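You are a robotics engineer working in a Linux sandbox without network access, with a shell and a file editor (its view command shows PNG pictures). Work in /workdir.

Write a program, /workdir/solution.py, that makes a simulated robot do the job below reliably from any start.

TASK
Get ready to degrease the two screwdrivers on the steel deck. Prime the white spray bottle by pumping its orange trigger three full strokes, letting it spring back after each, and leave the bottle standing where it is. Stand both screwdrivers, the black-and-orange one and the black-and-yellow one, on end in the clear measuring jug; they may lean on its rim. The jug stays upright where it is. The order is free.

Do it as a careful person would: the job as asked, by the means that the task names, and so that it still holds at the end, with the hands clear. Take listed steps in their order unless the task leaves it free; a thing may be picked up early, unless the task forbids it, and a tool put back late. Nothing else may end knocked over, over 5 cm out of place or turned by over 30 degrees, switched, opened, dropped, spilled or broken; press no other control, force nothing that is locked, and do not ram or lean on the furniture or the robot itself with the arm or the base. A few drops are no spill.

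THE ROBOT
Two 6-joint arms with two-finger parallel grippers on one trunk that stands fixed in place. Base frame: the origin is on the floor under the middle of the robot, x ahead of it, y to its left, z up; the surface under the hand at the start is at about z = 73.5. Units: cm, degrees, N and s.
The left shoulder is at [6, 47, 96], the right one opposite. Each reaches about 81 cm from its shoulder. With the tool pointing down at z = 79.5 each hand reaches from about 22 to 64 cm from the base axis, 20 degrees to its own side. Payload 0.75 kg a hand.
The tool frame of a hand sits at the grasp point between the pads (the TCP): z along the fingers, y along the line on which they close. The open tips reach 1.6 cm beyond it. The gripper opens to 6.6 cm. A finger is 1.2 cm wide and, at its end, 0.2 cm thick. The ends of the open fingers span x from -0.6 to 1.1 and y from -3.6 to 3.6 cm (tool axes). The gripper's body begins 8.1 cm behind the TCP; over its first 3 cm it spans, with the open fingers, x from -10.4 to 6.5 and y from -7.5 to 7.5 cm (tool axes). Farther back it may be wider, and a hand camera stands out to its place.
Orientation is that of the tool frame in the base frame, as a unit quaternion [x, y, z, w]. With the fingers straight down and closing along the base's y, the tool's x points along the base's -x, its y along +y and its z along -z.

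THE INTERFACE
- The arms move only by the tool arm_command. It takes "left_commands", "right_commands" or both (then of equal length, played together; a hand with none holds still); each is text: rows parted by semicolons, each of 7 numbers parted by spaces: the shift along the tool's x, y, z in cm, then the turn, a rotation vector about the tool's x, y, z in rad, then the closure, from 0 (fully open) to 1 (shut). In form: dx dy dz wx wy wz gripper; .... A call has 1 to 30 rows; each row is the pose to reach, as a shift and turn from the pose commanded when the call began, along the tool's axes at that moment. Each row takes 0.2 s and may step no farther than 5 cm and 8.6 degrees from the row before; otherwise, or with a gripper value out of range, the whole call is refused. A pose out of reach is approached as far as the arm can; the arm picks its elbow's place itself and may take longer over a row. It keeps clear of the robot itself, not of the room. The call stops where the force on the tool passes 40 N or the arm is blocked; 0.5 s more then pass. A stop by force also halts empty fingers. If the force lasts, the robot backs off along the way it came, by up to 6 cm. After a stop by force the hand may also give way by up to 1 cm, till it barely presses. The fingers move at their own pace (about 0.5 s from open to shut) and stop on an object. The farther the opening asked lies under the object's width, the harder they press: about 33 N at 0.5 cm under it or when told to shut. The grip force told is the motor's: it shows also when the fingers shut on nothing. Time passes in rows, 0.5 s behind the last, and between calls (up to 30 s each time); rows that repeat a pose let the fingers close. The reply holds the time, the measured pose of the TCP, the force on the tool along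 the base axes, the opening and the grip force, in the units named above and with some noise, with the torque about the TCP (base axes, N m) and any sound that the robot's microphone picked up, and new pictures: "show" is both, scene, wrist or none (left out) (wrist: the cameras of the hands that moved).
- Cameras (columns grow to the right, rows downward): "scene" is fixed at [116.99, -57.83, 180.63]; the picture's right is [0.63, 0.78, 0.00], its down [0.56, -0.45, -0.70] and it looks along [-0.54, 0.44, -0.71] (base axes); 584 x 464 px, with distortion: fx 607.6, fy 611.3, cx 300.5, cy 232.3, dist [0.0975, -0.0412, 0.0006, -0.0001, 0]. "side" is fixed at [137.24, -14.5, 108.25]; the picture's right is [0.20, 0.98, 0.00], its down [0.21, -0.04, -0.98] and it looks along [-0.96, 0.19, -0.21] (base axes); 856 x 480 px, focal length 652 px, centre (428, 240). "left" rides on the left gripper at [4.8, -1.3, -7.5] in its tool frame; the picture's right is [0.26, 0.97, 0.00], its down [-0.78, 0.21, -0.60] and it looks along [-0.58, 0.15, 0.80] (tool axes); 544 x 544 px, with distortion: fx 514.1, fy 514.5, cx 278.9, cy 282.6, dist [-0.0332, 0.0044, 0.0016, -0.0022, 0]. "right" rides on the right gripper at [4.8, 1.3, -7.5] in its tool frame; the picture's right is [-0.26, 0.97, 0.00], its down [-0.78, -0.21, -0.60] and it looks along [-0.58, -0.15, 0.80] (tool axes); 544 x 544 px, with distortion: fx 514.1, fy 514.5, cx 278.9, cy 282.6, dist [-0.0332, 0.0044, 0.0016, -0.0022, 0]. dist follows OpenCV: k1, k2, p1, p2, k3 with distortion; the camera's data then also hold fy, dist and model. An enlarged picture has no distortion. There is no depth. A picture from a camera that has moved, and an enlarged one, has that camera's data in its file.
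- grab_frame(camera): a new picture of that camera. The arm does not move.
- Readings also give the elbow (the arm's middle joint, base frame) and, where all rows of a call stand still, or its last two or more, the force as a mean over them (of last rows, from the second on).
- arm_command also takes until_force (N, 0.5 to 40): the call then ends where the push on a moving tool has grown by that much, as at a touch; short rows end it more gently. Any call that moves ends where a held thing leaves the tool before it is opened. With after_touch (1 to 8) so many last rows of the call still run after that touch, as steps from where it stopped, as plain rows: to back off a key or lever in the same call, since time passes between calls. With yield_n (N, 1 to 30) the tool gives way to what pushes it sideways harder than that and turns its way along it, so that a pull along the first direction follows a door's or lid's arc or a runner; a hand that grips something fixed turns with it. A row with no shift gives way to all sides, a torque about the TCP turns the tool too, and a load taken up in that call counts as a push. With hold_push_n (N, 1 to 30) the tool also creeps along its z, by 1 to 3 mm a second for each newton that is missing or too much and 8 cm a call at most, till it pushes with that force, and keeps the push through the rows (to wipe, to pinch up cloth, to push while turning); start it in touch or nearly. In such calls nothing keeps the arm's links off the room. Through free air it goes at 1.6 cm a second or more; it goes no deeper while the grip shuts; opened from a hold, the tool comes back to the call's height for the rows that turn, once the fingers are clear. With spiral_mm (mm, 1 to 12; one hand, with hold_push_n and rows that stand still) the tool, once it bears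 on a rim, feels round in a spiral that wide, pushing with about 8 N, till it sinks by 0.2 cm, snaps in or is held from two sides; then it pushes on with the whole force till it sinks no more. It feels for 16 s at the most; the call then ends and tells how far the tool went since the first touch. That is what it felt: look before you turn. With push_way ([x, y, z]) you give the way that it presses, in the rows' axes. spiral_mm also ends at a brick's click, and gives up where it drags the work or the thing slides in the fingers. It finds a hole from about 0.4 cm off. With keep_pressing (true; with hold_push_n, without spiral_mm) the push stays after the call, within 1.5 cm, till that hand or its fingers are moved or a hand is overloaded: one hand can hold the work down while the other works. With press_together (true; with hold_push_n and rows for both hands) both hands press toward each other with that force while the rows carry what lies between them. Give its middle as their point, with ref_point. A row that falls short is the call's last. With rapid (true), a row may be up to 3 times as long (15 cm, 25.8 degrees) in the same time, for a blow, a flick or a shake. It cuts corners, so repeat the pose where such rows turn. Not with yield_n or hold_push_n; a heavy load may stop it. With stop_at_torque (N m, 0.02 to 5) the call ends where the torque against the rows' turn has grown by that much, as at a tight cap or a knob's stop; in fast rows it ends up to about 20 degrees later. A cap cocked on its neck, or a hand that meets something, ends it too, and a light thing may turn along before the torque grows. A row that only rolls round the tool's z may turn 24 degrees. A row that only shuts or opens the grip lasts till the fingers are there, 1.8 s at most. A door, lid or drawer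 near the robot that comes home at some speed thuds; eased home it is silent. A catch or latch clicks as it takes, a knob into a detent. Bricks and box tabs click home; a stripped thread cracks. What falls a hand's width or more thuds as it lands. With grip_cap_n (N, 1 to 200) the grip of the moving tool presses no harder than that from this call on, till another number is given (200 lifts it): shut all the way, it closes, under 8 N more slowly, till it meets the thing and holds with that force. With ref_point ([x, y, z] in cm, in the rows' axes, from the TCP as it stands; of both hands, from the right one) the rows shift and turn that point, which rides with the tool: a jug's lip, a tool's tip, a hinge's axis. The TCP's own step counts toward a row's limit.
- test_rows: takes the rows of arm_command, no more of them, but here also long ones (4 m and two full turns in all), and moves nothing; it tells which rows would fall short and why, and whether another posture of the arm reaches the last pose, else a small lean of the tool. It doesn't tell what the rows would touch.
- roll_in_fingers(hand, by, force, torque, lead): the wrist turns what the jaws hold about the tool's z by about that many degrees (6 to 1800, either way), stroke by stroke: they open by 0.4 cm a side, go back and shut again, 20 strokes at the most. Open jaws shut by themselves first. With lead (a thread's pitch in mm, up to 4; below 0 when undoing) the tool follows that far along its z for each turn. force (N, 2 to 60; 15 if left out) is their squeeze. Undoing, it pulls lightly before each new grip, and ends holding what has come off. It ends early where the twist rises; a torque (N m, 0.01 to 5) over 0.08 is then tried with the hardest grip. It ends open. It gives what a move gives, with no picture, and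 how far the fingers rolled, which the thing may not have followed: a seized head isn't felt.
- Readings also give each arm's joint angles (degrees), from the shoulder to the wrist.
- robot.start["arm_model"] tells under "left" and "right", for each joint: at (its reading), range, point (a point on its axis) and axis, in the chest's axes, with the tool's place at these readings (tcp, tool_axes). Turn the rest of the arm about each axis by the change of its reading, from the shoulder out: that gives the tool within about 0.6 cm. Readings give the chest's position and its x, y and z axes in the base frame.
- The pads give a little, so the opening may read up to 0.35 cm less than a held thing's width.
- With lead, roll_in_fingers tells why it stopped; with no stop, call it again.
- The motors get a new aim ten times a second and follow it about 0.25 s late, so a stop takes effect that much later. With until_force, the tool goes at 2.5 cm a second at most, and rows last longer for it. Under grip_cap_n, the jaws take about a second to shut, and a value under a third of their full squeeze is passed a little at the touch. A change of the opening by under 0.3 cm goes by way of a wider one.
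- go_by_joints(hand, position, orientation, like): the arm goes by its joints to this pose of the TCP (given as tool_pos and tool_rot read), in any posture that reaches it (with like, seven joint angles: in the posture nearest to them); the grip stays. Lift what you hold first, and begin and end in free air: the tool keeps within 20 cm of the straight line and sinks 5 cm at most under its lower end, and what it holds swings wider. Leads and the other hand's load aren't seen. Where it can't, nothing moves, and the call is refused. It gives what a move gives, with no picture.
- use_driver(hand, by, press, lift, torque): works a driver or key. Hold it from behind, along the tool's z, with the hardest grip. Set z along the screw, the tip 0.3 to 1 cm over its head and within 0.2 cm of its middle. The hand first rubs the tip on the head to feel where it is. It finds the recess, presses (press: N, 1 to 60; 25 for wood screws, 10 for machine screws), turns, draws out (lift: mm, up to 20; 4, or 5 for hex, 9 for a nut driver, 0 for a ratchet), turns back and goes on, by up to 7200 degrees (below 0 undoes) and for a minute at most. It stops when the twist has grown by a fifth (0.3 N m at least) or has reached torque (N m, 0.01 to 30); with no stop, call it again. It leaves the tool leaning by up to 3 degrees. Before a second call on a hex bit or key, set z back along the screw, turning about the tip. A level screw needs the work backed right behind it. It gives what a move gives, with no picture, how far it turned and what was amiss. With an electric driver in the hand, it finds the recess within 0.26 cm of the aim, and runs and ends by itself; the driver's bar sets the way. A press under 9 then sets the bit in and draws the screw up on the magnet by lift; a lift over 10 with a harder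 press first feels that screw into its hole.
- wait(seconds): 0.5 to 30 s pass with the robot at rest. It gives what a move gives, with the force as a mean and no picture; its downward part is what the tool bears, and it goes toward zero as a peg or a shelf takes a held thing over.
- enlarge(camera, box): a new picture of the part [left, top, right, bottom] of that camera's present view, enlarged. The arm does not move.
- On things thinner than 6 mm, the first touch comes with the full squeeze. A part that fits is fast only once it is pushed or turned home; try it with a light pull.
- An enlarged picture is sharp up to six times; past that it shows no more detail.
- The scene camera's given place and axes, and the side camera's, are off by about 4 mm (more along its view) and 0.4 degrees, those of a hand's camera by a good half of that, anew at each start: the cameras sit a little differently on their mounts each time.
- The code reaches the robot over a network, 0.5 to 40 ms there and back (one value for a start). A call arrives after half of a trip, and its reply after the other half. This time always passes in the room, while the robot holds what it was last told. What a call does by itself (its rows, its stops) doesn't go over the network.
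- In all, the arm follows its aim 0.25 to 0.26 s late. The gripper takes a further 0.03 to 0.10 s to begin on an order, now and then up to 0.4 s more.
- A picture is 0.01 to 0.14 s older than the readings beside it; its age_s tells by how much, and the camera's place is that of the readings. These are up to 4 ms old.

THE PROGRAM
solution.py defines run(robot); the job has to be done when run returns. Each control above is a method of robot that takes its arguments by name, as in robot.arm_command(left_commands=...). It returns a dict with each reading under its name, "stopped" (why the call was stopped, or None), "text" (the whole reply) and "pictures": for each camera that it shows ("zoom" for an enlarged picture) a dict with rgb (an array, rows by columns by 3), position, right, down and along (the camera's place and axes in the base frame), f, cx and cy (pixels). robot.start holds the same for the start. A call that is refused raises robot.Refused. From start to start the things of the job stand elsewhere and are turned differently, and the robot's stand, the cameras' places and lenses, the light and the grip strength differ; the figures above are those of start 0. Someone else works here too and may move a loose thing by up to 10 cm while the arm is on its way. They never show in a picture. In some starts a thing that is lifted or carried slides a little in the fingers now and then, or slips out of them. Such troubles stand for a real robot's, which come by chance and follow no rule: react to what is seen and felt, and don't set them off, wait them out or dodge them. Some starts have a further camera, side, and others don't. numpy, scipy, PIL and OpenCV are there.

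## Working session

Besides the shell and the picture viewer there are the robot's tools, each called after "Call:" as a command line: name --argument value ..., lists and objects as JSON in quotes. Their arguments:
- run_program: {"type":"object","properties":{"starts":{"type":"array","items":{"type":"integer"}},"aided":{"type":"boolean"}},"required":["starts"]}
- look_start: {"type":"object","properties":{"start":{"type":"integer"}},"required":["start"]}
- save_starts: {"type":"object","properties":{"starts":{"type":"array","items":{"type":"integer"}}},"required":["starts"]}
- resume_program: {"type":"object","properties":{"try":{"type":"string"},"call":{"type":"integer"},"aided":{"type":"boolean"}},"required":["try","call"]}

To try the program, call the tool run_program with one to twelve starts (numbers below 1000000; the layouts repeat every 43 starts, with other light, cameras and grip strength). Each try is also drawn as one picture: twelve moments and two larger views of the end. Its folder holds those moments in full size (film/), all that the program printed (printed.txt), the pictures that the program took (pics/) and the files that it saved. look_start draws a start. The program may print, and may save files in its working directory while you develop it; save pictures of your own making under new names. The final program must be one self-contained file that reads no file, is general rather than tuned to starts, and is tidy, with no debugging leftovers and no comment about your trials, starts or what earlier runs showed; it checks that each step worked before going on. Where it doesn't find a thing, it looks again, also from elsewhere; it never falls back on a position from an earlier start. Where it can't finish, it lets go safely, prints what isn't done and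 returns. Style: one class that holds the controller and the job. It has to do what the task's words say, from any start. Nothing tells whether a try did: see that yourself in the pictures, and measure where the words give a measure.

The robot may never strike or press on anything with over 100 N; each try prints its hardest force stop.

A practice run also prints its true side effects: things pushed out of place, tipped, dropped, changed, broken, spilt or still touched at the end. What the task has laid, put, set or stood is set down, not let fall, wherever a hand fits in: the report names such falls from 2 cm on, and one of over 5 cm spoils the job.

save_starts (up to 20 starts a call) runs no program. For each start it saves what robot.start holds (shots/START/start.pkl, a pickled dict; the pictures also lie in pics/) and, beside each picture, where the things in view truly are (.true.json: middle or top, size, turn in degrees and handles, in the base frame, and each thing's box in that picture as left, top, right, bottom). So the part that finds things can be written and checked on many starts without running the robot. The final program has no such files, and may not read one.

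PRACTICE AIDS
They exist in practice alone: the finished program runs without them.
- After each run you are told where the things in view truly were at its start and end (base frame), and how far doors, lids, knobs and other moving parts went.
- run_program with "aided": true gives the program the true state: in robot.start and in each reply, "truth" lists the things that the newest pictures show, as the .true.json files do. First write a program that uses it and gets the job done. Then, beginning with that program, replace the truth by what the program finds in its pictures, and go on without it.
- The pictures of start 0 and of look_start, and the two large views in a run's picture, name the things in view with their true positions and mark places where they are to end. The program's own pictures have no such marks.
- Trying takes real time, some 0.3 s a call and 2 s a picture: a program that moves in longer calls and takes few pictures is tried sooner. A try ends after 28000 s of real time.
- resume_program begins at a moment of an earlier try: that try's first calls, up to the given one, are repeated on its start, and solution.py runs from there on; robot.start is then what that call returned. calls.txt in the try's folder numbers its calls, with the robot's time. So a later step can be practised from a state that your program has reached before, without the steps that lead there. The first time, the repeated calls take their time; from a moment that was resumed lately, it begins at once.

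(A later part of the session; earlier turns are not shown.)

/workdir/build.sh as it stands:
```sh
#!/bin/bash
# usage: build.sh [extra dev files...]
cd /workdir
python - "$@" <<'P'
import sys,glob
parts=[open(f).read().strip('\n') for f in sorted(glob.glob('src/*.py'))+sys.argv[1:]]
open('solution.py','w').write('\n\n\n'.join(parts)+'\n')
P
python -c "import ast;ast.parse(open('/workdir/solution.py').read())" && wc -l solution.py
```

```bash
cd /workdir; sed -n 1,360p src/e_job.py
```

```text
# ---------------------------------------------------------------- the job

# In the bottle's frame: where the tool stands between trigger and collar, and where the rear finger bears.
PUMP_POINT, COLLAR_BACK = np.array([-1.45, 0, 20.3]), np.array([1.63, 0, 21.2])
PUMP_APPROACH = [(7.5, 0, -14), (2.5, 0, -6.5), (-0.4, 0, -3.6), (-0.4, 0, -2.8), (-0.4, 0, 0)]
# How far a joint's aim has to lie from its angle before it moves down, and up. The shoulder's is for a long reach.
LEADS = rad([[-0.2, -2.3, -0.5, -0.2, -0.2, -0.2], [0.2, -0.1, 0.5, 0.2, 0.2, 0.2]])
# Where the hands stand to search the deck: hand, x, y and the heading in which its camera looks.
VANTAGES = [('right', 27, -45, 0), ('right', 27, -24, 0), ('right', 27, -8, 15), ('right', 47, -36, 90),
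            ('right', 47, -26, -90), ('left', 27, 12, -15), ('left', 30, 8, -50), ('left', 47, 36, -90),
            ('left', 27, 38, 0)]
OTHER = dict(zip(HANDS, HANDS[::-1]))


class Job:
    """The controller for both arms, what is known about the deck, and the steps of the job."""

    def __init__(self, robot):
        self.robot = robot
        self.reading = dict(robot.start)
        self.heard = ''
        self.chance, self.failures = np.random.default_rng(0), 0
        first_views = {camera: camera_of(picture) for camera, picture in robot.start['pictures'].items()}
        self.scene = first_views['scene']
        self.parking = {hand: parking_poses(hand, self.scene['pose'][:3, 3]) for hand in HANDS}
        self.greys = {camera: deck_colour(view) for camera, view in first_views.items()}
        # For each hand: the commanded pose and closure, what its joints' leads have learnt, its load as (name, pose
        # in the tool frame), the poses that take it back to free air, and the errors of its camera's place.
        self.aim = {hand: self.tool(hand) for hand in HANDS}
        self.closure = dict.fromkeys(HANDS, 0.0)
        self.trim = {hand: np.zeros_like(LEADS) for hand in HANDS}
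        self.held = dict.fromkeys(HANDS)
        self.way_out = {hand: [] for hand in HANDS}
        self.mounts = {hand: [] for hand in HANDS}
        self.bias = {hand: np.zeros(3) for hand in HANDS}
        # The things' poses, where the scene camera last saw them, which of the poses are its own, and which things
        # its last picture showed.
        self.things, self.surveyed, self.anchors, self.in_view = {}, {}, set(), set()
        self.handle = np.zeros(len(JUG_YAWS))
        self.missing, self.lifted, self.in_jug = set(SHAPES), set(), set()
        self.strokes = 0

    # ------------------------------------------------------------ readings and moves

    def call(self, control, **arguments):
        reply = getattr(self.robot, control)(**arguments)
        self.reading.update(reply)
        self.heard += str(reply.get('heard') or '')
        return reply

    def tool(self, hand):
        return pose(self.reading[hand + '_tool_pos'], Rotation.from_quat(self.reading[hand + '_tool_rot']).as_rotvec())

    def joints(self, hand):
        return joints_for(hand, self.tool(hand))

    def opening(self, hand):
        return self.reading[hand + '_opening']

    def carried(self, hand):
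        """The balls that fill the hand and what it holds."""
        load = [driver_balls(*self.held[hand])] if self.held[hand] else []
        return np.vstack([finger_balls(self.opening(hand)), hand_balls(hand)] + load)

    def whim(self, count=None):
        """Numbers to add to the merits of plans, so that a step that keeps failing is tried in other ways."""
        return self.chance.uniform(0, max(self.failures - 2, 0), count)

    def send(self, hand, aims, closures):
        """Plays tool poses and closures as rows. Gives the reason if the robot stopped on the way."""
        rows, last = [], self.aim[hand]
        for aim, closure in zip(aims, closures):
            distance, angle = gap(last, aim)
            count = int(max(distance / 4.6, angle / 0.14)) + 1
            rows += [(step, closure) for step in between(last, aim, np.arange(1, count + 1) / count)]
            last = aim
        while rows:
            count = len(rows) if len(rows) <= 30 else min(30, len(rows) - 8)
            batch, rows = rows[:count], rows[count:]
            steps = [(inverse(self.aim[hand]) @ aim, closure) for aim, closure in batch]
            text = ';'.join(' '.join(f'{value:.5f}' for value in (*step[:3, 3], *turn_of(step), closure))
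                            for step, closure in steps)
            reply = self.call('arm_command', **{hand + '_commands': text})
            self.aim[hand], self.closure[hand] = batch[-1]
            if reply['stopped']:
                self.aim[hand] = self.tool(hand)
                return reply['stopped']
            if 'out of reach' in reply['text']:
                self.give_up_move(hand)
        return None

    def give_up_move(self, hand):
        """Ends a move that the arm has not followed, and makes the tool's present pose the commanded one."""
        tool = self.tool(hand)
        like = np.insert(np.degrees(self.joints(hand)) * READING_SIGN[hand], 2, 0)
        self.call('go_by_joints', hand=hand, position=self.reading[hand + '_tool_pos'],
                  orientation=self.reading[hand + '_tool_rot'], like=like.tolist())
        self.aim[hand] = tool
        raise RuntimeError(f'the {hand} arm did not get where it was sent')

    def follow(self, hand, path, closures=None, learn=False, may_stop=False):
        """Moves along joint angles. Each joint's aim leads it by what friction and sag take, which it may learn."""
        now = self.joints(hand)
        lead = wrap(joints_for(hand, self.aim[hand]) - now)
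        aims = []
        for joints, tool in zip(path, links(hand, path)[2]):
            reach = np.clip((np.linalg.norm((tool[:3, 3] - SHOULDER[hand])[:2]) - 15) / 35, 0.15, 1.2)
            down, up = LEADS * (1, reach, 1, 1, 1, 1) + self.trim[hand]
            lead = np.clip(lead + 10 * (joints - now), np.minimum(down, up - 1e-3), up)
            aims.append(joints + lead)
            now = joints
        closures = [self.closure[hand]] * len(path) if closures is None else list(closures)
        stopped = self.send(hand, links(hand, aims + aims[-1:])[2], closures + closures[-1:])
        if stopped and not may_stop:
            raise RuntimeError(f'the {hand} arm was stopped: {stopped}')
        if not stopped and gap(self.tool(hand), links(hand, now)[2])[0] > 3:
            self.give_up_move(hand)
        if learn and not stopped:
            miss = 0.7 * np.clip(wrap(now - self.joints(hand)), -0.012, 0.012)
            self.trim[hand] = np.clip(self.trim[hand] + miss * [lead <= down, lead >= up], -rad(1.5), rad(1.5))
        return stopped

    def line(self, hand, goals, pace):
        """Joint angles along straight lines from the tool through these poses, about pace (cm) apart."""
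        frames, last = [], self.tool(hand)
        for goal in goals:
            distance, angle = gap(last, goal)
            count = int(max(distance, 25 * angle) / pace) + 1
            shares = np.arange(1.0, count + 1)
            if goal is goals[-1]:
                shares = np.append(shares[:-1], count - np.array([0.4, 0.1, 0]))
            frames.extend(between(last, goal, shares / count))
            last = goal
        path = joints_for(hand, np.array(frames))
        if leeway(path).min() < -rad(2) or np.abs(np.diff([self.joints(hand), *path], axis=0)).max() > 0.6:
            raise RuntimeError(f'the {hand} arm cannot follow a straight line there')
        return path

    def glide(self, hand, *goals, pace=1.5, within=np.inf):
        """Moves the tool in straight lines through these poses, and corrects it till it is within so much of the
        last one along each of its axes."""
        self.follow(hand, self.line(hand, goals, pace), learn=pace <= 1.5)
        for _ in range(3):
            if np.all(np.abs((inverse(goals[-1]) @ self.tool(hand))[:3, 3]) < within):
                break
            self.follow(hand, self.line(hand, goals[-1:], pace), learn=True)

    def obstacles(self, hand, skip=None):
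        """A tree of points on everything that this hand must not touch."""
        clouds = [place(frame, SKINS[name]) for name, frame in self.things.items() if name != skip]
        if 'jug' in self.things:
            yaws = JUG_YAWS[self.handle > self.handle.max() - 1.5]
            clouds.append(place(pose(self.things['jug'][:3, 3]) @ turned(Z, yaws), JUG_TRIM).reshape(-1, 3))
        if not {'bottle', 'jug'} <= set(self.things):
            clouds.append(np.mgrid[34:68:2, -60:42:2, DECK + 27:DECK + 28].reshape(3, -1).T)
        centres, radii = arm_balls(OTHER[hand], self.joints(OTHER[hand]), self.carried(OTHER[hand]))
        clouds.append((centres[:, None] + radii[:, None, None] * np.vstack([np.eye(3), -np.eye(3)])).reshape(-1, 3))
        return cKDTree(np.vstack(clouds))

    def back_out(self, hand):
        """Takes the tool out from among things, by the poses that were kept for that."""
        way, self.way_out[hand] = self.way_out[hand], []
        if way:
            self.glide(hand, *way, pace=0.8)

    def travel(self, hand, goal):
        """Takes the tool to a pose on a way that keeps clear of things."""
        self.back_out(hand)
        corners = route(hand, self.joints(hand), joints_for(hand, goal), self.carried(hand), bool(self.held[hand]),
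                        self.obstacles(hand), self.chance)
        if corners is None:
            raise RuntimeError(f'the {hand} arm finds no free way')
        fine = sweep(corners, 0.25)
        tools = links(hand, fine)[2]
        turns = Rotation.from_matrix(np.swapaxes(tools[:-1, :3, :3], 1, 2) @ tools[1:, :3, :3]).magnitude()
        effort = np.maximum.reduce([np.linalg.norm(np.diff(tools[:, :3, 3], axis=0), axis=1) / 3.5, turns / 0.125,
                                    np.abs(np.diff(fine, axis=0)).max(1) / 0.16])
        run = np.append(0, np.cumsum(effort))
        speeds = np.ones(int(run[-1]) + 4)
        speeds[:2], speeds[-2:] = (0.3, 0.7), (0.6, 0.25)
        self.follow(hand, fine[np.searchsorted(run, np.cumsum(speeds) / speeds.sum() * run[-1]).clip(0, len(run) - 1)])

    def set_opening(self, hand, opening):
        for _ in range(3):
            if not self.send(hand, [self.aim[hand]] * 3, [1 - min(opening / WIDEST, 1)] * 3):
                return

    def park(self, hand):
        """Takes a hand out of the way, and opens it if it is empty."""
        corner, *farther = self.parking[hand]
        if np.any(np.array(gap(self.tool(hand), self.parking[hand][-1])) > (4, 0.5)):
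            self.travel(hand, corner)
            if farther:
                self.way_out[hand] = [corner]
                self.glide(hand, *farther, pace=3)
        if self.closure[hand] > 0 and not self.held[hand]:
            self.set_opening(hand, WIDEST)

    def draw_back(self):
        """Takes both hands from where they start, which may be beside the post, to the deck's near corners."""
        for hand in HANDS:
            tool = self.tool(hand)
            x, y, z = tool[:3, 3]
            stops = (x, min(y, 52), z), (min(x, 30), min(y, 52), max(z, 104)), self.parking[hand][0, :3, 3]
            self.glide(hand, *(shifted(tool, stop - tool[:3, 3]) for stop in stops), pace=3)

    # ------------------------------------------------------------ looking

    def scene_view(self, centre=None, radius=0.0):
        """A new view from the scene camera; with a centre, enlarged to so many cm around it. None if it is outside."""
        if centre is None:
            picture = self.call('grab_frame', camera='scene')['pictures']['scene']
        else:
            pixel, depth = project(self.scene, centre)
            half = radius * self.scene['lens'][0, 0] / max(depth, 20)
            box = np.clip([pixel - half, pixel + half], 0, self.scene['seen'].shape[::-1])
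            if (box[1] - box[0]).min() < 0.8 * half:
                return None
            picture = self.call('enlarge', camera='scene', box=[int(side) for side in box.ravel()])['pictures']['zoom']
        return classify(camera_of(picture), self.greys['scene'])

    def hand_view(self, hand):
        """A new view from a hand's camera, with the fingers masked. Open fingers tell how the camera is mounted."""
        view = classify(camera_of(self.call('grab_frame', camera=hand)['pictures'][hand]), self.greys[hand])
        tool, fingers = self.tool(hand), finger_shape(self.opening(hand))
        if self.opening(hand) > WIDEST - 0.2:
            shift, share = fit(view, fingers, lambda numbers: tool @ pose(numbers), [0.25] * 3, ('dark',), 30)
            if share > 0.6:
                self.mounts[hand].append(shift)
        if self.mounts[hand]:
            view['pose'] = shifted(view['pose'], -tool[:3, :3] @ np.median(self.mounts[hand], 0))
        view['pivot'] = tool[:3, 3]
        mask(view, fingers, tool)
        return view

    def note(self, name, frame, sighting=None):
        """Keeps where a thing was seen. Without a sighting on the deck, it is a screwdriver in the jug."""
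        if name == 'jug':
            stayed = name in self.things and not moved(name, self.things[name], frame, 3)
            self.handle = 0.7 * self.handle * stayed + sighting['handle']
            for inside in self.in_jug:
                self.things[inside] = shifted(self.things[inside], frame[:3, 3] - self.things[name][:3, 3])
        if sighting is None:
            self.in_jug.add(name)
        self.things[name] = frame
        self.missing.discard(name)
        self.anchors.discard(name)

    def forget(self, name):
        """Takes a thing as missing, to be looked for afresh. Its last pose is still kept clear of."""
        self.missing.add(name)
        self.in_jug.discard(name)
        self.surveyed.pop(name, None)

    def loose_things(self):
        held = [load[0] for load in self.held.values() if load]
        return [name for name in SHAPES if name not in self.in_jug and name not in held]

    def unaccounted(self):
        """The screwdrivers that have left the fingers and have not been seen since."""
        return [name for name in self.loose_things() if name in self.lifted & self.missing]

    def survey(self):
        """Looks at the deck with the scene camera. A sighting that repeats the last one tells nothing new."""
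        wide, self.in_view = self.scene_view(), set()
        for name in self.loose_things():
            rough = sight(wide, name)
            close = rough and rough['score'] > 0.1 and self.scene_view(place(rough['pose'], ANCHOR[name]), 17)
            fine = close and sight(close, name, rough['state'][:2], (12, 12))
            if not counts(name, fine, 0.8):
                continue
            self.in_view.add(name)
            if name not in self.surveyed or moved(name, self.surveyed[name], fine['pose'], 0.8):
                self.note(name, fine['pose'], fine)
                self.surveyed[name] = fine['pose']
                self.anchors.add(name)
        close = self.unaccounted() and self.scene_view(self.things['jug'][:3, 3] + JUG_HEIGHT * Z, 14)
        for name in self.unaccounted() if close else []:
            seen = sight_standing(close, name, self.things['jug'])
            if seen['score'] > LIKELY:
                self.note(name, seen['pose'])

    def look_from(self, hand, target=None):
        """Notes the things that a hand's camera sees, and gives their sightings in that arm's own terms.

        It overrules the scene camera about its target, and about things that the scene camera doesn't see now.
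        """
        view = self.hand_view(hand)
        sightings = {name: sight(view, name) for name in self.loose_things()}
        if target and not counts(target, sightings[target], 0.4):
            sightings[target] = sight_near(view, target, self.things[target])
        sightings = {name: seen for name, seen in sightings.items()
                     if counts(name, seen, 0.4 if name == target else 0.6)}
        frames = {name: resting(name, *seen['state']) for name, seen in sightings.items()}
        ranges = {name: gap(frame, self.tool(hand))[0] for name, frame in frames.items()}
        anchors = self.anchors - self.missing
        doubts = {name: 3 + (0.12 if name in self.in_view else 0.06) * ranges[name] for name in ranges}
        agreed = [name for name in sorted(ranges, key=ranges.get)
                  if name in anchors and not moved(name, self.things[name], frames[name], doubts[name])]
        if agreed:
            self.bias[hand] = self.things[agreed[0]][:3, 3] - frames[agreed[0]][:3, 3]
        for name, seen in sightings.items():
            if name not in agreed and (name == target or name not in anchors & self.in_view):
                self.note(name, shifted(frames[name], self.bias[hand]), seen)
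                if name != target and name in anchors:
                    del self.surveyed[name]
        for name in self.unaccounted() if 'jug' in sightings else []:
            jug = sightings['jug']['pose']
            seen = sight_standing(view, name, jug)
            if seen['score'] > LIKELY:
                self.note(name, shifted(seen['pose'], self.things['jug'][:3, 3] - jug[:3, 3]))
        return sightings

    def search(self, names):
        """Looks at the deck, and then from above with the hands' cameras while any of these things is missing."""
        for hand in HANDS if self.missing & set(names) else []:
            self.park(hand)
        self.survey()
        for hand, x, y, way in VANTAGES:
            if self.missing & set(names) and not self.held[hand]:
                self.park(OTHER[hand])
                self.travel(hand, pose((x, y, 106), rad(way) * Z) @ pose(turn=np.pi * Y))
                self.look_from(hand)

    def locate(self, *names):
        self.search(names)
        for name in self.missing & set(names):
            self.forget(name)
            raise RuntimeError(f'the {name} was not found')

    def approach(self, hand, name, stops, opening=WIDEST):
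        """Takes the hand to the first of these poses in a thing's frame, and sees from there that the others can
        still be reached. Gives the thing's pose in that arm's own terms."""
        expected = self.things[name]
        self.park(OTHER[hand])
        self.travel(hand, expected @ stops[0])
        self.survey()
        seen = self.look_from(hand, name).get(name)
        if seen is None and not moved(name, expected, self.things[name], 2):
            self.missing.add(name)
        if seen is None or moved(name, expected, self.things[name], 4.5):
            raise RuntimeError(f'the {name} is not where it was')
        carried = np.vstack([finger_balls(opening), hand_balls(hand)])
        if rate_poses(hand, (self.things[name] @ stops)[None], carried, self.obstacles(hand, name))[1] < 0.2:
            raise RuntimeError(f'the way to the {name} is no longer free')
        self.way_out[hand] = [self.tool(hand)]
        return seen['pose']

    def follow_thing(self, hand, name, frame):
        """The pose of a thing that the hand's camera has just seen at about this one."""
        view = self.hand_view(hand)
        seen = track(view, name, frame, 0.8, rad(2))
        if name in DRIVERS:
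            rolled = track(view, name, seen['pose'], 0.8, rad(2), ROLLED[name])
            seen = rolled if rolled['score'] > seen['score'] + 0.02 else seen
        if seen['score'] < LIKELY:
            raise RuntimeError(f'the {name} was lost from sight')
        return seen['pose']

    # ------------------------------------------------------------ the bottle
```

```bash
cd /workdir; sed -n 360,700p src/e_job.py; cat dev/tail.py
```

```text
    # ------------------------------------------------------------ the bottle

    def plan_pumping(self):
        """The hand and its pose in the bottle's frame, with the trigger and the collar between the fingers."""
        kinds = list(itertools.product((-1, 1), rad([0, 12, 24])))
        grips = np.array([pose(PUMP_POINT, way * np.pi / 2 * Z) @ pose(turn=(np.pi / 2 + pitch) * Y)
                          @ pose(turn=np.pi * Z) for way, pitch in kinds])
        bottle, options = self.things['bottle'], []
        tools = np.array([[bottle @ grip @ pose(offset) for offset in PUMP_APPROACH]
                          + self.way_from_trigger(bottle, grip) for grip in grips])
        for hand in HANDS:
            spare, room = rate_poses(hand, tools, self.carried(hand), self.obstacles(hand, 'bottle'))
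            options += [(min(free, 3) + min(slack / rad(20), 1) - 2 * pitch + self.whim(), hand, grip)
                        for (_, pitch), grip, slack, free in zip(kinds, grips, spare, room)
                        if slack > rad(3) and free > 0.5]
        if not options:
            raise RuntimeError('no hand can reach the trigger')
        return max(options, key=lambda option: option[0])[1:]

    def see_head(self, hand, bottle):
        """The bottle's pose, shifted to where the hand's camera sees its head."""
        return shifted(bottle, place(self.follow_thing(hand, 'bottle', bottle), PUMP_POINT) - place(bottle, PUMP_POINT))

    def reach_trigger(self, hand, grip):
        """Leads the open fingers round the trigger by the hand's camera, and gives the bottle's pose as seen."""
        bottle = self.approach(hand, 'bottle', np.array([grip @ pose(offset) for offset in PUMP_APPROACH]))
        self.glide(hand, bottle @ grip @ pose(PUMP_APPROACH[1]), pace=1.0, within=0.6)
        bottle = self.follow_thing(hand, 'bottle', bottle)
        self.way_out[hand].insert(0, self.tool(hand))
        for offset in PUMP_APPROACH[2:-1]:
            self.glide(hand, bottle @ grip @ pose(offset), pace=1.0, within=(0.25, 0.12, 0.4))
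            bottle = self.see_head(hand, bottle)
        self.glide(hand, bottle @ grip @ pose(PUMP_APPROACH[-1]), pace=0.5, within=(0.4, 0.25, 0.4))
        return self.centre_on_trigger(hand, bottle, grip)

    def centre_on_trigger(self, hand, bottle, grip):
        """Sets the open fingers so that neither touches the bottle, which may have crept and lean on one."""
        for _ in range(8):
            self.way_out[hand] = self.way_from_trigger(bottle, grip)
            bottle = self.see_head(hand, bottle)
            off = place(inverse(bottle), self.tool(hand)[:3, 3]) - PUMP_POINT
            if np.all(np.abs(off) < (0.17, 0.45, 0.25)):
                break
            self.glide(hand, bottle @ grip, pace=0.5, within=(0.22, 0.13, 0.4))
        return bottle

    def squeeze(self, hand, bottle, grip, closures):
        """Works the fingers while the hand shifts and rolls, so that one stays on the collar and the other
        follows the trigger's arc."""
        shares = np.clip((np.array(closures) - 0.1) / 0.22, 0, 1)
        tools = np.array([bottle @ pose(COLLAR_BACK, -rad(2.5) * share * Y) @ pose(0.75 * share * X - COLLAR_BACK)
                          @ grip for share in shares])
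        if self.follow(hand, joints_for(hand, tools), closures, may_stop=True):
            self.follow(hand, joints_for(hand, tools[-3:]), closures[-3:], may_stop=True)
            self.set_opening(hand, WIDEST * (1 - closures[-1]))

    def stroke_is_full(self, hand, bottle):
        """The pump clicks at the end of its stroke. Failing that, the jaws' width and the picture have to agree."""
        if 'click' in self.heard:
            return True
        if not 3.9 < self.opening(hand) < 5.0:
            return False
        view = self.hand_view(hand)
        full, short = (track(view, 'bottle', bottle, 0.8, rad(2), bottle_shape(pull))['score']
                       for pull in (STROKE, 0.7 * STROKE))
        return full > max(short, LIKELY)

    @staticmethod
    def way_from_trigger(bottle, grip):
        """Poses that lower the fingers to the thin neck, well under the trigger, and draw them off."""
        below = bottle @ pose((0.7, 0, -2.3)) @ grip
        return [bottle @ pose(-1.4 * Z) @ grip, below, shifted(below @ pose(-3.5 * Z), -0.8 * Z), below @ pose(-7 * Z),
                bottle @ grip @ pose(PUMP_APPROACH[0])]

    def leave_trigger(self, hand):
        """Draws the fingers off once they are low enough, and finds where the bottle now stands."""
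        way, self.way_out[hand] = self.way_out[hand][:2], self.way_out[hand][2:]
        self.glide(hand, *way, pace=0.4, within=(0.25, 0.4, 1))
        self.park(hand)
        self.forget('bottle')
        self.locate('bottle')

    def prime(self):
        self.locate('bottle')
        hand, grip = self.plan_pumping()
        bottle = self.reach_trigger(hand, grip)
        steps = np.arange(0.07, 0.4, 0.06)
        while self.strokes < 3:
            self.heard = ''
            self.squeeze(hand, bottle, grip, [*steps, 1, 1])
            full = self.stroke_is_full(hand, bottle)
            self.strokes += full
            self.squeeze(hand, bottle, grip, [*steps[::-1], 0, 0])
            bottle = self.centre_on_trigger(hand, bottle, grip)
            if not full:
                raise RuntimeError('the trigger did not go all the way')
        self.leave_trigger(hand)

    # ------------------------------------------------------------ the screwdrivers

    def plan_standing(self, hand, name, in_hand):
        others = [place(self.things[other], SKINS[other]) for other in self.in_jug]
        return stand_option(hand, name, in_hand, self.things['jug'], self.obstacles(hand, name),
                            cKDTree(np.vstack(others)) if others else None, self.scene['pose'][:3, 3], self.whim)

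    def plan_grasp(self, name, lying):
        """The best (merit, hand, grip, opening) for both picking and standing a screwdriver, or None.

        A grip that cannot stand it has a merit under zero. It serves to lay it in a better place.
        """
        options, kinds, plans = [], set(), []
        for grips in (USUAL_GRIPS, AWKWARD_GRIPS):
            if max((option[0] for option in options), default=0) < 2 or self.failures > 2:
                options += [(merit + self.whim(), hand, grip, opening) for hand in HANDS
                            for merit, grip, opening in grasp_options(hand, lying, self.obstacles(hand, name), grips)]
        for merit, hand, grip, opening in sorted(options, key=lambda option: -option[0]):
            kind = hand, round(grip[0, 2], 1), grip[0, 0] > 0, round(grip[0, 3])
            if kind not in kinds and len(plans) < 40 and sum(plan[0] > 0 for plan in plans) < 10:
                kinds.add(kind)
                stand = self.plan_standing(hand, name, inverse(grip))
                plans.append((merit + (stand[0] + 20 if stand else -20), hand, grip, opening))
        return max(plans, key=lambda plan: plan[0], default=None)

    def pick_up(self, name):
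        """Grips a screwdriver's handle by the hand's camera and lifts it. Gives the hand."""
        plan = self.plan_grasp(name, self.things[name])
        if plan is None:
            raise RuntimeError(f'no hand can reach the {name}')
        _, hand, grip, opening = plan
        stops = grasp_stops(grip)
        lying = self.approach(hand, name, stops, opening)
        self.glide(hand, lying @ stops[1], within=0.6)
        lying = self.follow_thing(hand, name, lying)
        self.way_out[hand].insert(0, self.tool(hand))
        if opening < WIDEST:
            self.set_opening(hand, opening)
        self.glide(hand, *(lying @ stops[2:]), pace=0.8, within=(0.4, 0.3, 1))
        if self.tool(hand)[2, 3] > (lying @ grip)[2, 3] + 0.25 and self.reading[hand + '_wrist_force'][2] < 8:
            self.glide(hand, lying @ grip, pace=0.8)
        self.set_opening(hand, 0)
        self.forget(name)
        if not (2.7 if self.failures < 3 else 2.0) < self.opening(hand) < 3.9:
            raise RuntimeError(f'the fingers did not get a good hold of the {name}')
        miss = (inverse(self.tool(hand)) @ lying)[:3, 3] - inverse(grip)[:3, 3]
        self.held[hand] = name, shifted(inverse(grip), miss * (1, 0, 1))
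        self.lifted.add(name)
        del self.things[name]
        self.way_out[hand] = [shifted(self.tool(hand), 8 * Z)]
        self.back_out(hand)
        return hand

    def check_grip(self, hand):
        if self.opening(hand) < 0.3:
            name, self.held[hand] = self.held[hand][0], None
            raise RuntimeError(f'the {name} has left the fingers')

    def see_load(self, hand):
        """Checks that the screwdriver is still held, and sees how it lies in the fingers. Gives the view."""
        self.check_grip(hand)
        name, in_hand = self.held[hand]
        view, tool = self.hand_view(hand), self.tool(hand)
        self.held[hand] = name, inverse(tool) @ sight_held(view, name, tool, in_hand)['pose']
        mask(view, SHAPES[name], tool @ self.held[hand][1])
        return view

    def see_error(self, hand, error):
        """What takes poses near the jug into this arm's own terms, given a guess at it; None if no camera sees the
        jug. The hand's camera sees the rim under the screwdriver, and the scene camera sees both from the side."""
        view, jug = self.see_load(hand), self.things['jug']
        name, in_hand = self.held[hand]
        for inside in self.in_jug:
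            mask(view, SHAPES[inside], error @ self.things[inside])
        rim = sight_rim(view, error @ jug, rad(1.5))
        by_hand = rim['pose'] @ inverse(jug) if rim and rim['score'] > SURE else None
        view = 'jug' in self.anchors and self.scene_view(jug[:3, 3] + 19 * Z, 22)
        seen = view and sight_rim(view, jug, 0)
        if not seen:
            return by_hand
        if seen['score'] < LIKELY or moved('jug', jug, seen['pose'], 1.5):
            self.forget('jug')
            raise RuntimeError('the jug is not where it was')
        error, driver = error if by_hand is None else by_hand, self.tool(hand) @ in_hand
        fingers = [(None, place(inverse(in_hand), points)) for _, points in finger_shape(self.opening(hand))]
        shifts = np.mgrid[-5:5.1:0.5, -5:5.1:0.5, :1].T.reshape(-1, 3)
        seen = seek(view, name, [shifted(inverse(error) @ driver, shift) for shift in shifts], SHAPES[name] + fingers)
        return driver @ inverse(seen['pose']) if seen['score'] > LIKELY else error

    def touch_down(self, hand, goal):
        """Lowers the tool in short steps, from a little above this pose, till what it holds bears on something."""
        self.glide(hand, shifted(goal, Z), pace=0.8, within=0.5)
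        for up in (0.3, -0.4, -1.1):
            height = self.tool(hand)[2, 3]
            self.follow(hand, self.line(hand, [shifted(goal, up * Z)], 0.4))
            if height - self.tool(hand)[2, 3] < 0.3 and self.tool(hand)[2, 3] - goal[2, 3] > up + 0.4:
                break
        self.follow(hand, [self.joints(hand)])

    def let_go(self, hand, way_out):
        """Opens the fingers, draws them off and finds where the screwdriver has come to rest."""
        name, in_hand = self.held[hand]
        self.things[name] = self.tool(hand) @ in_hand
        self.set_opening(hand, RELEASE_OPENING)
        self.held[hand], self.way_out[hand] = None, way_out
        self.park(hand)
        self.locate(name)

    def lay_down(self, hand):
        """Lays the held screwdriver on the deck, in a free place from which it can be taken to the jug."""
        self.back_out(hand)
        self.see_load(hand)
        name, in_hand = self.held[hand]
        options = lay_options(hand, name, in_hand, self.obstacles(hand))
        if not options:
            raise RuntimeError(f'there is no place to lay the {name} down')
        lying, way = max(options[:60:5], key=lambda option: (self.plan_grasp(name, option[0]) or [-np.inf])[0])
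        self.travel(hand, way[0])
        self.way_out[hand] = [self.tool(hand)]
        self.glide(hand, *shifted(way[1:-1], Z), pace=0.8)
        self.touch_down(hand, way[-1])
        self.held[hand] = name, inverse(way[-1]) @ lying
        self.let_go(hand, [self.tool(hand) @ pose(-7 * Z)])

    def carry_over_jug(self, hand):
        """Brings the held screwdriver above the jug. Gives the pose in which it is to stand, or None if the hand
        cannot stand it as it holds it."""
        name = self.held[hand][0]
        self.back_out(hand)
        self.see_load(hand)
        self.locate('jug')
        for _ in range(4):
            before, in_hand = dict(self.things), self.held[hand][1]
            option = self.plan_standing(hand, name, in_hand)
            if option is None:
                return None
            _, tip, side, spin = option
            upright, leaning = (standing(name, self.things['jug'], tip, side, short) @ turned(X, spin)
                                for short in (1.5, 0.5))
            self.travel(hand, shifted(upright, HOVER * Z) @ inverse(in_hand))
            self.see_load(hand)
            self.survey()
            slide, swing = gap(in_hand, self.held[hand][1])
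            near = [other for other, frame in self.things.items() if gap(frame, self.things['jug'])[0] < 25]
            if slide < 1 and swing < rad(10) and not any(
                    other not in before or moved(other, before[other], self.things[other], 2) for other in near):
                return upright, leaning
        raise RuntimeError(f'the {name} could not be brought over the jug')

    def lower_into_jug(self, hand, upright, leaning):
        """Lowers the screwdriver through the jug's mouth, leans it toward the rim and sets it on the floor."""
        error = np.eye(4)
        for _ in range(5):
            error = self.see_error(hand, error)
            if error is None:
                self.forget('jug')
                raise RuntimeError('the jug is not to be seen under the screwdriver')
            above = error @ shifted(upright, HOVER * Z) @ inverse(self.held[hand][1])
            if gap(self.tool(hand), above)[0] < 1:
                break
            self.glide(hand, above, within=0.5)
        self.way_out[hand] = [self.tool(hand)]
        self.glide(hand, error @ shifted(upright, 6 * Z) @ inverse(self.held[hand][1]), within=0.5)
        seen = self.see_error(hand, error)
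        if seen is not None:
            if gap(seen @ upright, error @ upright)[0] > 2.5:
                raise RuntimeError('the jug is not where it was')
            error = seen
        self.touch_down(hand, error @ leaning @ inverse(self.held[hand][1]))
        self.let_go(hand, [shifted(self.tool(hand) @ pose(-7 * Z), 2.8 * Z)])

    def stand(self, name):
        hand = next((hand for hand in HANDS if self.held[hand]), None)
        if hand is None:
            self.locate(name, 'jug')
            if name in self.in_jug:
                return
            hand = self.pick_up(name)
        if self.held[hand][0] == name and (poses := self.carry_over_jug(hand)):
            self.lower_into_jug(hand, *poses)
        else:
            self.lay_down(hand)

    # ------------------------------------------------------------ the whole

    def attempt(self, step, *arguments):
        """Runs a step, and tells whether it ran through. Says what stopped it."""
        try:
            step(*arguments)
            return True
        except (RuntimeError, self.robot.Refused) as trouble:
            print(f'Trouble: {trouble}.')
            return False

    def recover(self, hand):
        """Frees a hand after trouble. It keeps a screwdriver that it still holds."""
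        if self.held[hand]:
            self.attempt(self.check_grip, hand)
        if not self.held[hand] and self.closure[hand] > 0:
            self.set_opening(hand, self.opening(hand) + 2.2)
        self.back_out(hand)
        if not self.held[hand]:
            self.park(hand)

    def work(self, done, step, *arguments):
        """Repeats a step till it is done, a few times at most. It ends with both hands empty and parked."""
        self.failures = 0
        for _ in range(6):
            if not done() and not self.attempt(step, *arguments):
                self.failures += 1
                for hand in HANDS:
                    self.attempt(self.recover, hand)
        for hand in HANDS * 2:
            if not self.attempt(self.lay_down if self.held[hand] else self.park, hand):
                self.attempt(self.recover, hand)

    def check_all(self):
        """Looks afresh at the bottle, the jug and the screwdrivers in it."""
        for name in ('bottle', 'jug', *self.in_jug):
            self.forget(name)
        self.locate('bottle', 'jug', *DRIVERS)

    def run(self):
        self.attempt(self.draw_back)
        self.attempt(self.search, SHAPES)
        for _ in range(3):
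            self.work(lambda: self.strokes == 3, self.prime)
            for name in DRIVERS:
                self.work(lambda: name in self.in_jug, self.stand, name)
            self.attempt(self.check_all)
            if self.strokes == 3 and self.in_jug == set(DRIVERS):
                break
        for hand in HANDS:
            self.attempt(self.park, hand)
        undone = [f'the bottle has had {self.strokes} of its 3 strokes'] * (self.strokes < 3)
        undone += [f'the {name} is not seen standing in the jug' for name in DRIVERS if name not in self.in_jug]
        undone += [f'the {name} is not seen upright' for name in ('bottle', 'jug') if name in self.missing]
        print('Not done: ' + '; '.join(undone) + '.' if undone else 'Done.')


def run(robot):
    Job(robot).run()


# ================================================================ practice harness
import pickle, traceback, time
np.set_printoptions(precision=2, suppress=True, linewidth=200)
LOG = []
TRACE = open('trace.txt', 'w')
_print = print
def say(*a): _print(*a, file=TRACE, flush=True)
def print(*a): _print(*a); say(*a)
def _strip(reply):
    r = {k: v for k, v in reply.items() if k != 'pictures'}
    r['pictures'] = {c: dict({k: v for k, v in p.items() if k != 'rgb'}, png=cv2.imencode('.png', np.asarray(p['rgb'])[..., ::-1])[1].tobytes())
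                     for c, p in (reply.get('pictures') or {}).items()}
    return r
DEPTH = [0]
def _wrap_fn(name, thing_of):
    inner = globals()[name]
    def outer(view, *a, **k):
        DEPTH[0] += 1
        try: r = inner(view, *a, **k)
        finally: DEPTH[0] -= 1
        if DEPTH[0] == 0:
            thing = thing_of(a)
            LOG.append((name, thing, r and {k: v for k, v in r.items()}, view['pose'], ()))
            if r and (name != 'sight' or r['score'] > 0.4):
                say('   ', name, thing, 'score %.2f shown %.2f' % (r['score'], r.get('shown', -1)), r['pose'][:3, 3], 'yaw %.0f' % np.degrees(heading(r['pose'][:3, 0])), r.get('numbers', np.zeros(6))[:3], np.degrees(r.get('numbers', np.zeros(6))[3:]) if name != 'sight' else '')
        return r
    globals()[name] = outer
for _n in ('sight', 'track', 'seek', 'sight_standing', 'sight_held'): _wrap_fn(_n, lambda a: a[0])
_wrap_fn('sight_rim', lambda a: 'jug')
class Dev(Job):
    n = 0
    told = {}
    def call(self, control, **arguments):
        reply = super().call(control, **arguments)
        self.n += 1
        LOG.append(('call', control, arguments, _strip(reply), self.n))
        if control != 'arm_command': say('#%d' % self.n, control, arguments.get('camera'))
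        if reply.get('stopped'): print('#%d STOP' % self.n, reply['stopped'][:110])
        for t in reply.get('truth') or []:
            if control != 'arm_command' and 'battery' not in t['name']:
                line = (t['name'], t.get('centre'), t.get('yaw'), t.get('tilt'), t.get('foot_top_z'), t.get('handles'), t.get('now'))
                if self.told.get(t['name']) != line: say('      truth', *[x for x in line if x is not None])
                self.told[t['name']] = line
        if reply.get('heard'): say('HEARD', reply['heard'])
        return reply
    def follow(self, hand, path, closures=None, learn=False, **options):
        try:
            return super().follow(hand, path, closures, learn, **options)
        finally:
            goal = links(hand, path[-1])[2]; tool = self.tool(hand)
            say('#%d t%.0f' % (self.n, self.reading['time_s']), hand[0], len(path), tool[:3, 3], 'miss', tool[:3, 3] - goal[:3, 3], 'o', self.opening(hand), self.reading[hand + '_gripper_force'], 'F', self.reading[hand + '_wrist_force'])
    def see_load(self, hand):
        before = self.held[hand][1]; r = super().see_load(hand); d = inverse(before) @ self.held[hand][1]
        say('    load', self.held[hand][1][:3, 3], 'change', d[:3, 3], np.degrees(turn_of(d)))
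        if np.linalg.norm(d[:3, 3]) > 0.7 or np.linalg.norm(turn_of(d)[1:]) > 0.15: print('#%d slid' % self.n, d[:3, 3].round(1), np.degrees(turn_of(d)).round())
        return r
    def see_error(self, hand, error):
        e = super().see_error(hand, error)
        if e is not None:
            d = inverse(e) @ self.tool(hand) @ self.held[hand][1]
            say('    error', e[:3, :3] @ self.things['jug'][:3, 3] + e[:3, 3] - self.things['jug'][:3, 3], 'handle-jug', d[:3, 3] - self.things['jug'][:3, 3])
            LOG.append(('error', self.held[hand][0], dict(rel=d[:3, 3] - self.things['jug'][:3, 3], axis=d[:3, 0]), None, ()))
        return e
    def pick_up(self, name):
        m, h, g, o = self.plan_grasp(name, self.things[name]) or (0, '-', np.eye(4), 0)
        print('#%d pick' % self.n, name[:6], h, 'm %.1f way %d tilt %d roll %d g %.1f o %.1f' % (m, np.sign(g[0,0]), np.degrees(np.arcsin(g[0,2])), np.degrees(np.arcsin(g[1,2])), g[0,3], o))
        return super().pick_up(name)
    def touch_down(self, hand, goal):
        super().touch_down(hand, goal)
        say('    touched at', self.tool(hand)[2, 3] - goal[2, 3])
        if self.robot.start.get('truth'): self.scene_view()
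    def attempt(self, step, *arguments):
        say('STEP', step.__name__, [a for a in arguments if isinstance(a, str)])
        ok = super().attempt(step, *arguments)
        if not ok: print('  (at #%d in %s)' % (self.n, step.__name__))
        return ok
    def search(self, names):
        n = self.n; super().search(names)
        if any(e[0] == 'call' and e[4] > n and e[2].get('camera') in HANDS for e in LOG): print('#%d searched' % self.n, [x[:6] for x in names], 'missing', self.missing)
def run(robot):
    job = Dev(robot)
    LOG.append(('call', 'start', {}, _strip(robot.start), 0))
    try:
        MAIN(job)
    except Exception:
        print(traceback.format_exc())
    finally:
        say('mounts', {h: np.array(m).round(2).tolist() for h, m in job.mounts.items()})
        say('leads', {h: np.degrees(m) for h, m in job.trim.items()})
        pickle.dump(LOG, open('log.pkl', 'wb'))
def MAIN(job):
    job.run()
```

```bash
cd /workdir; ./build.sh dev/tail.py
```

```text
1655 solution.py
```

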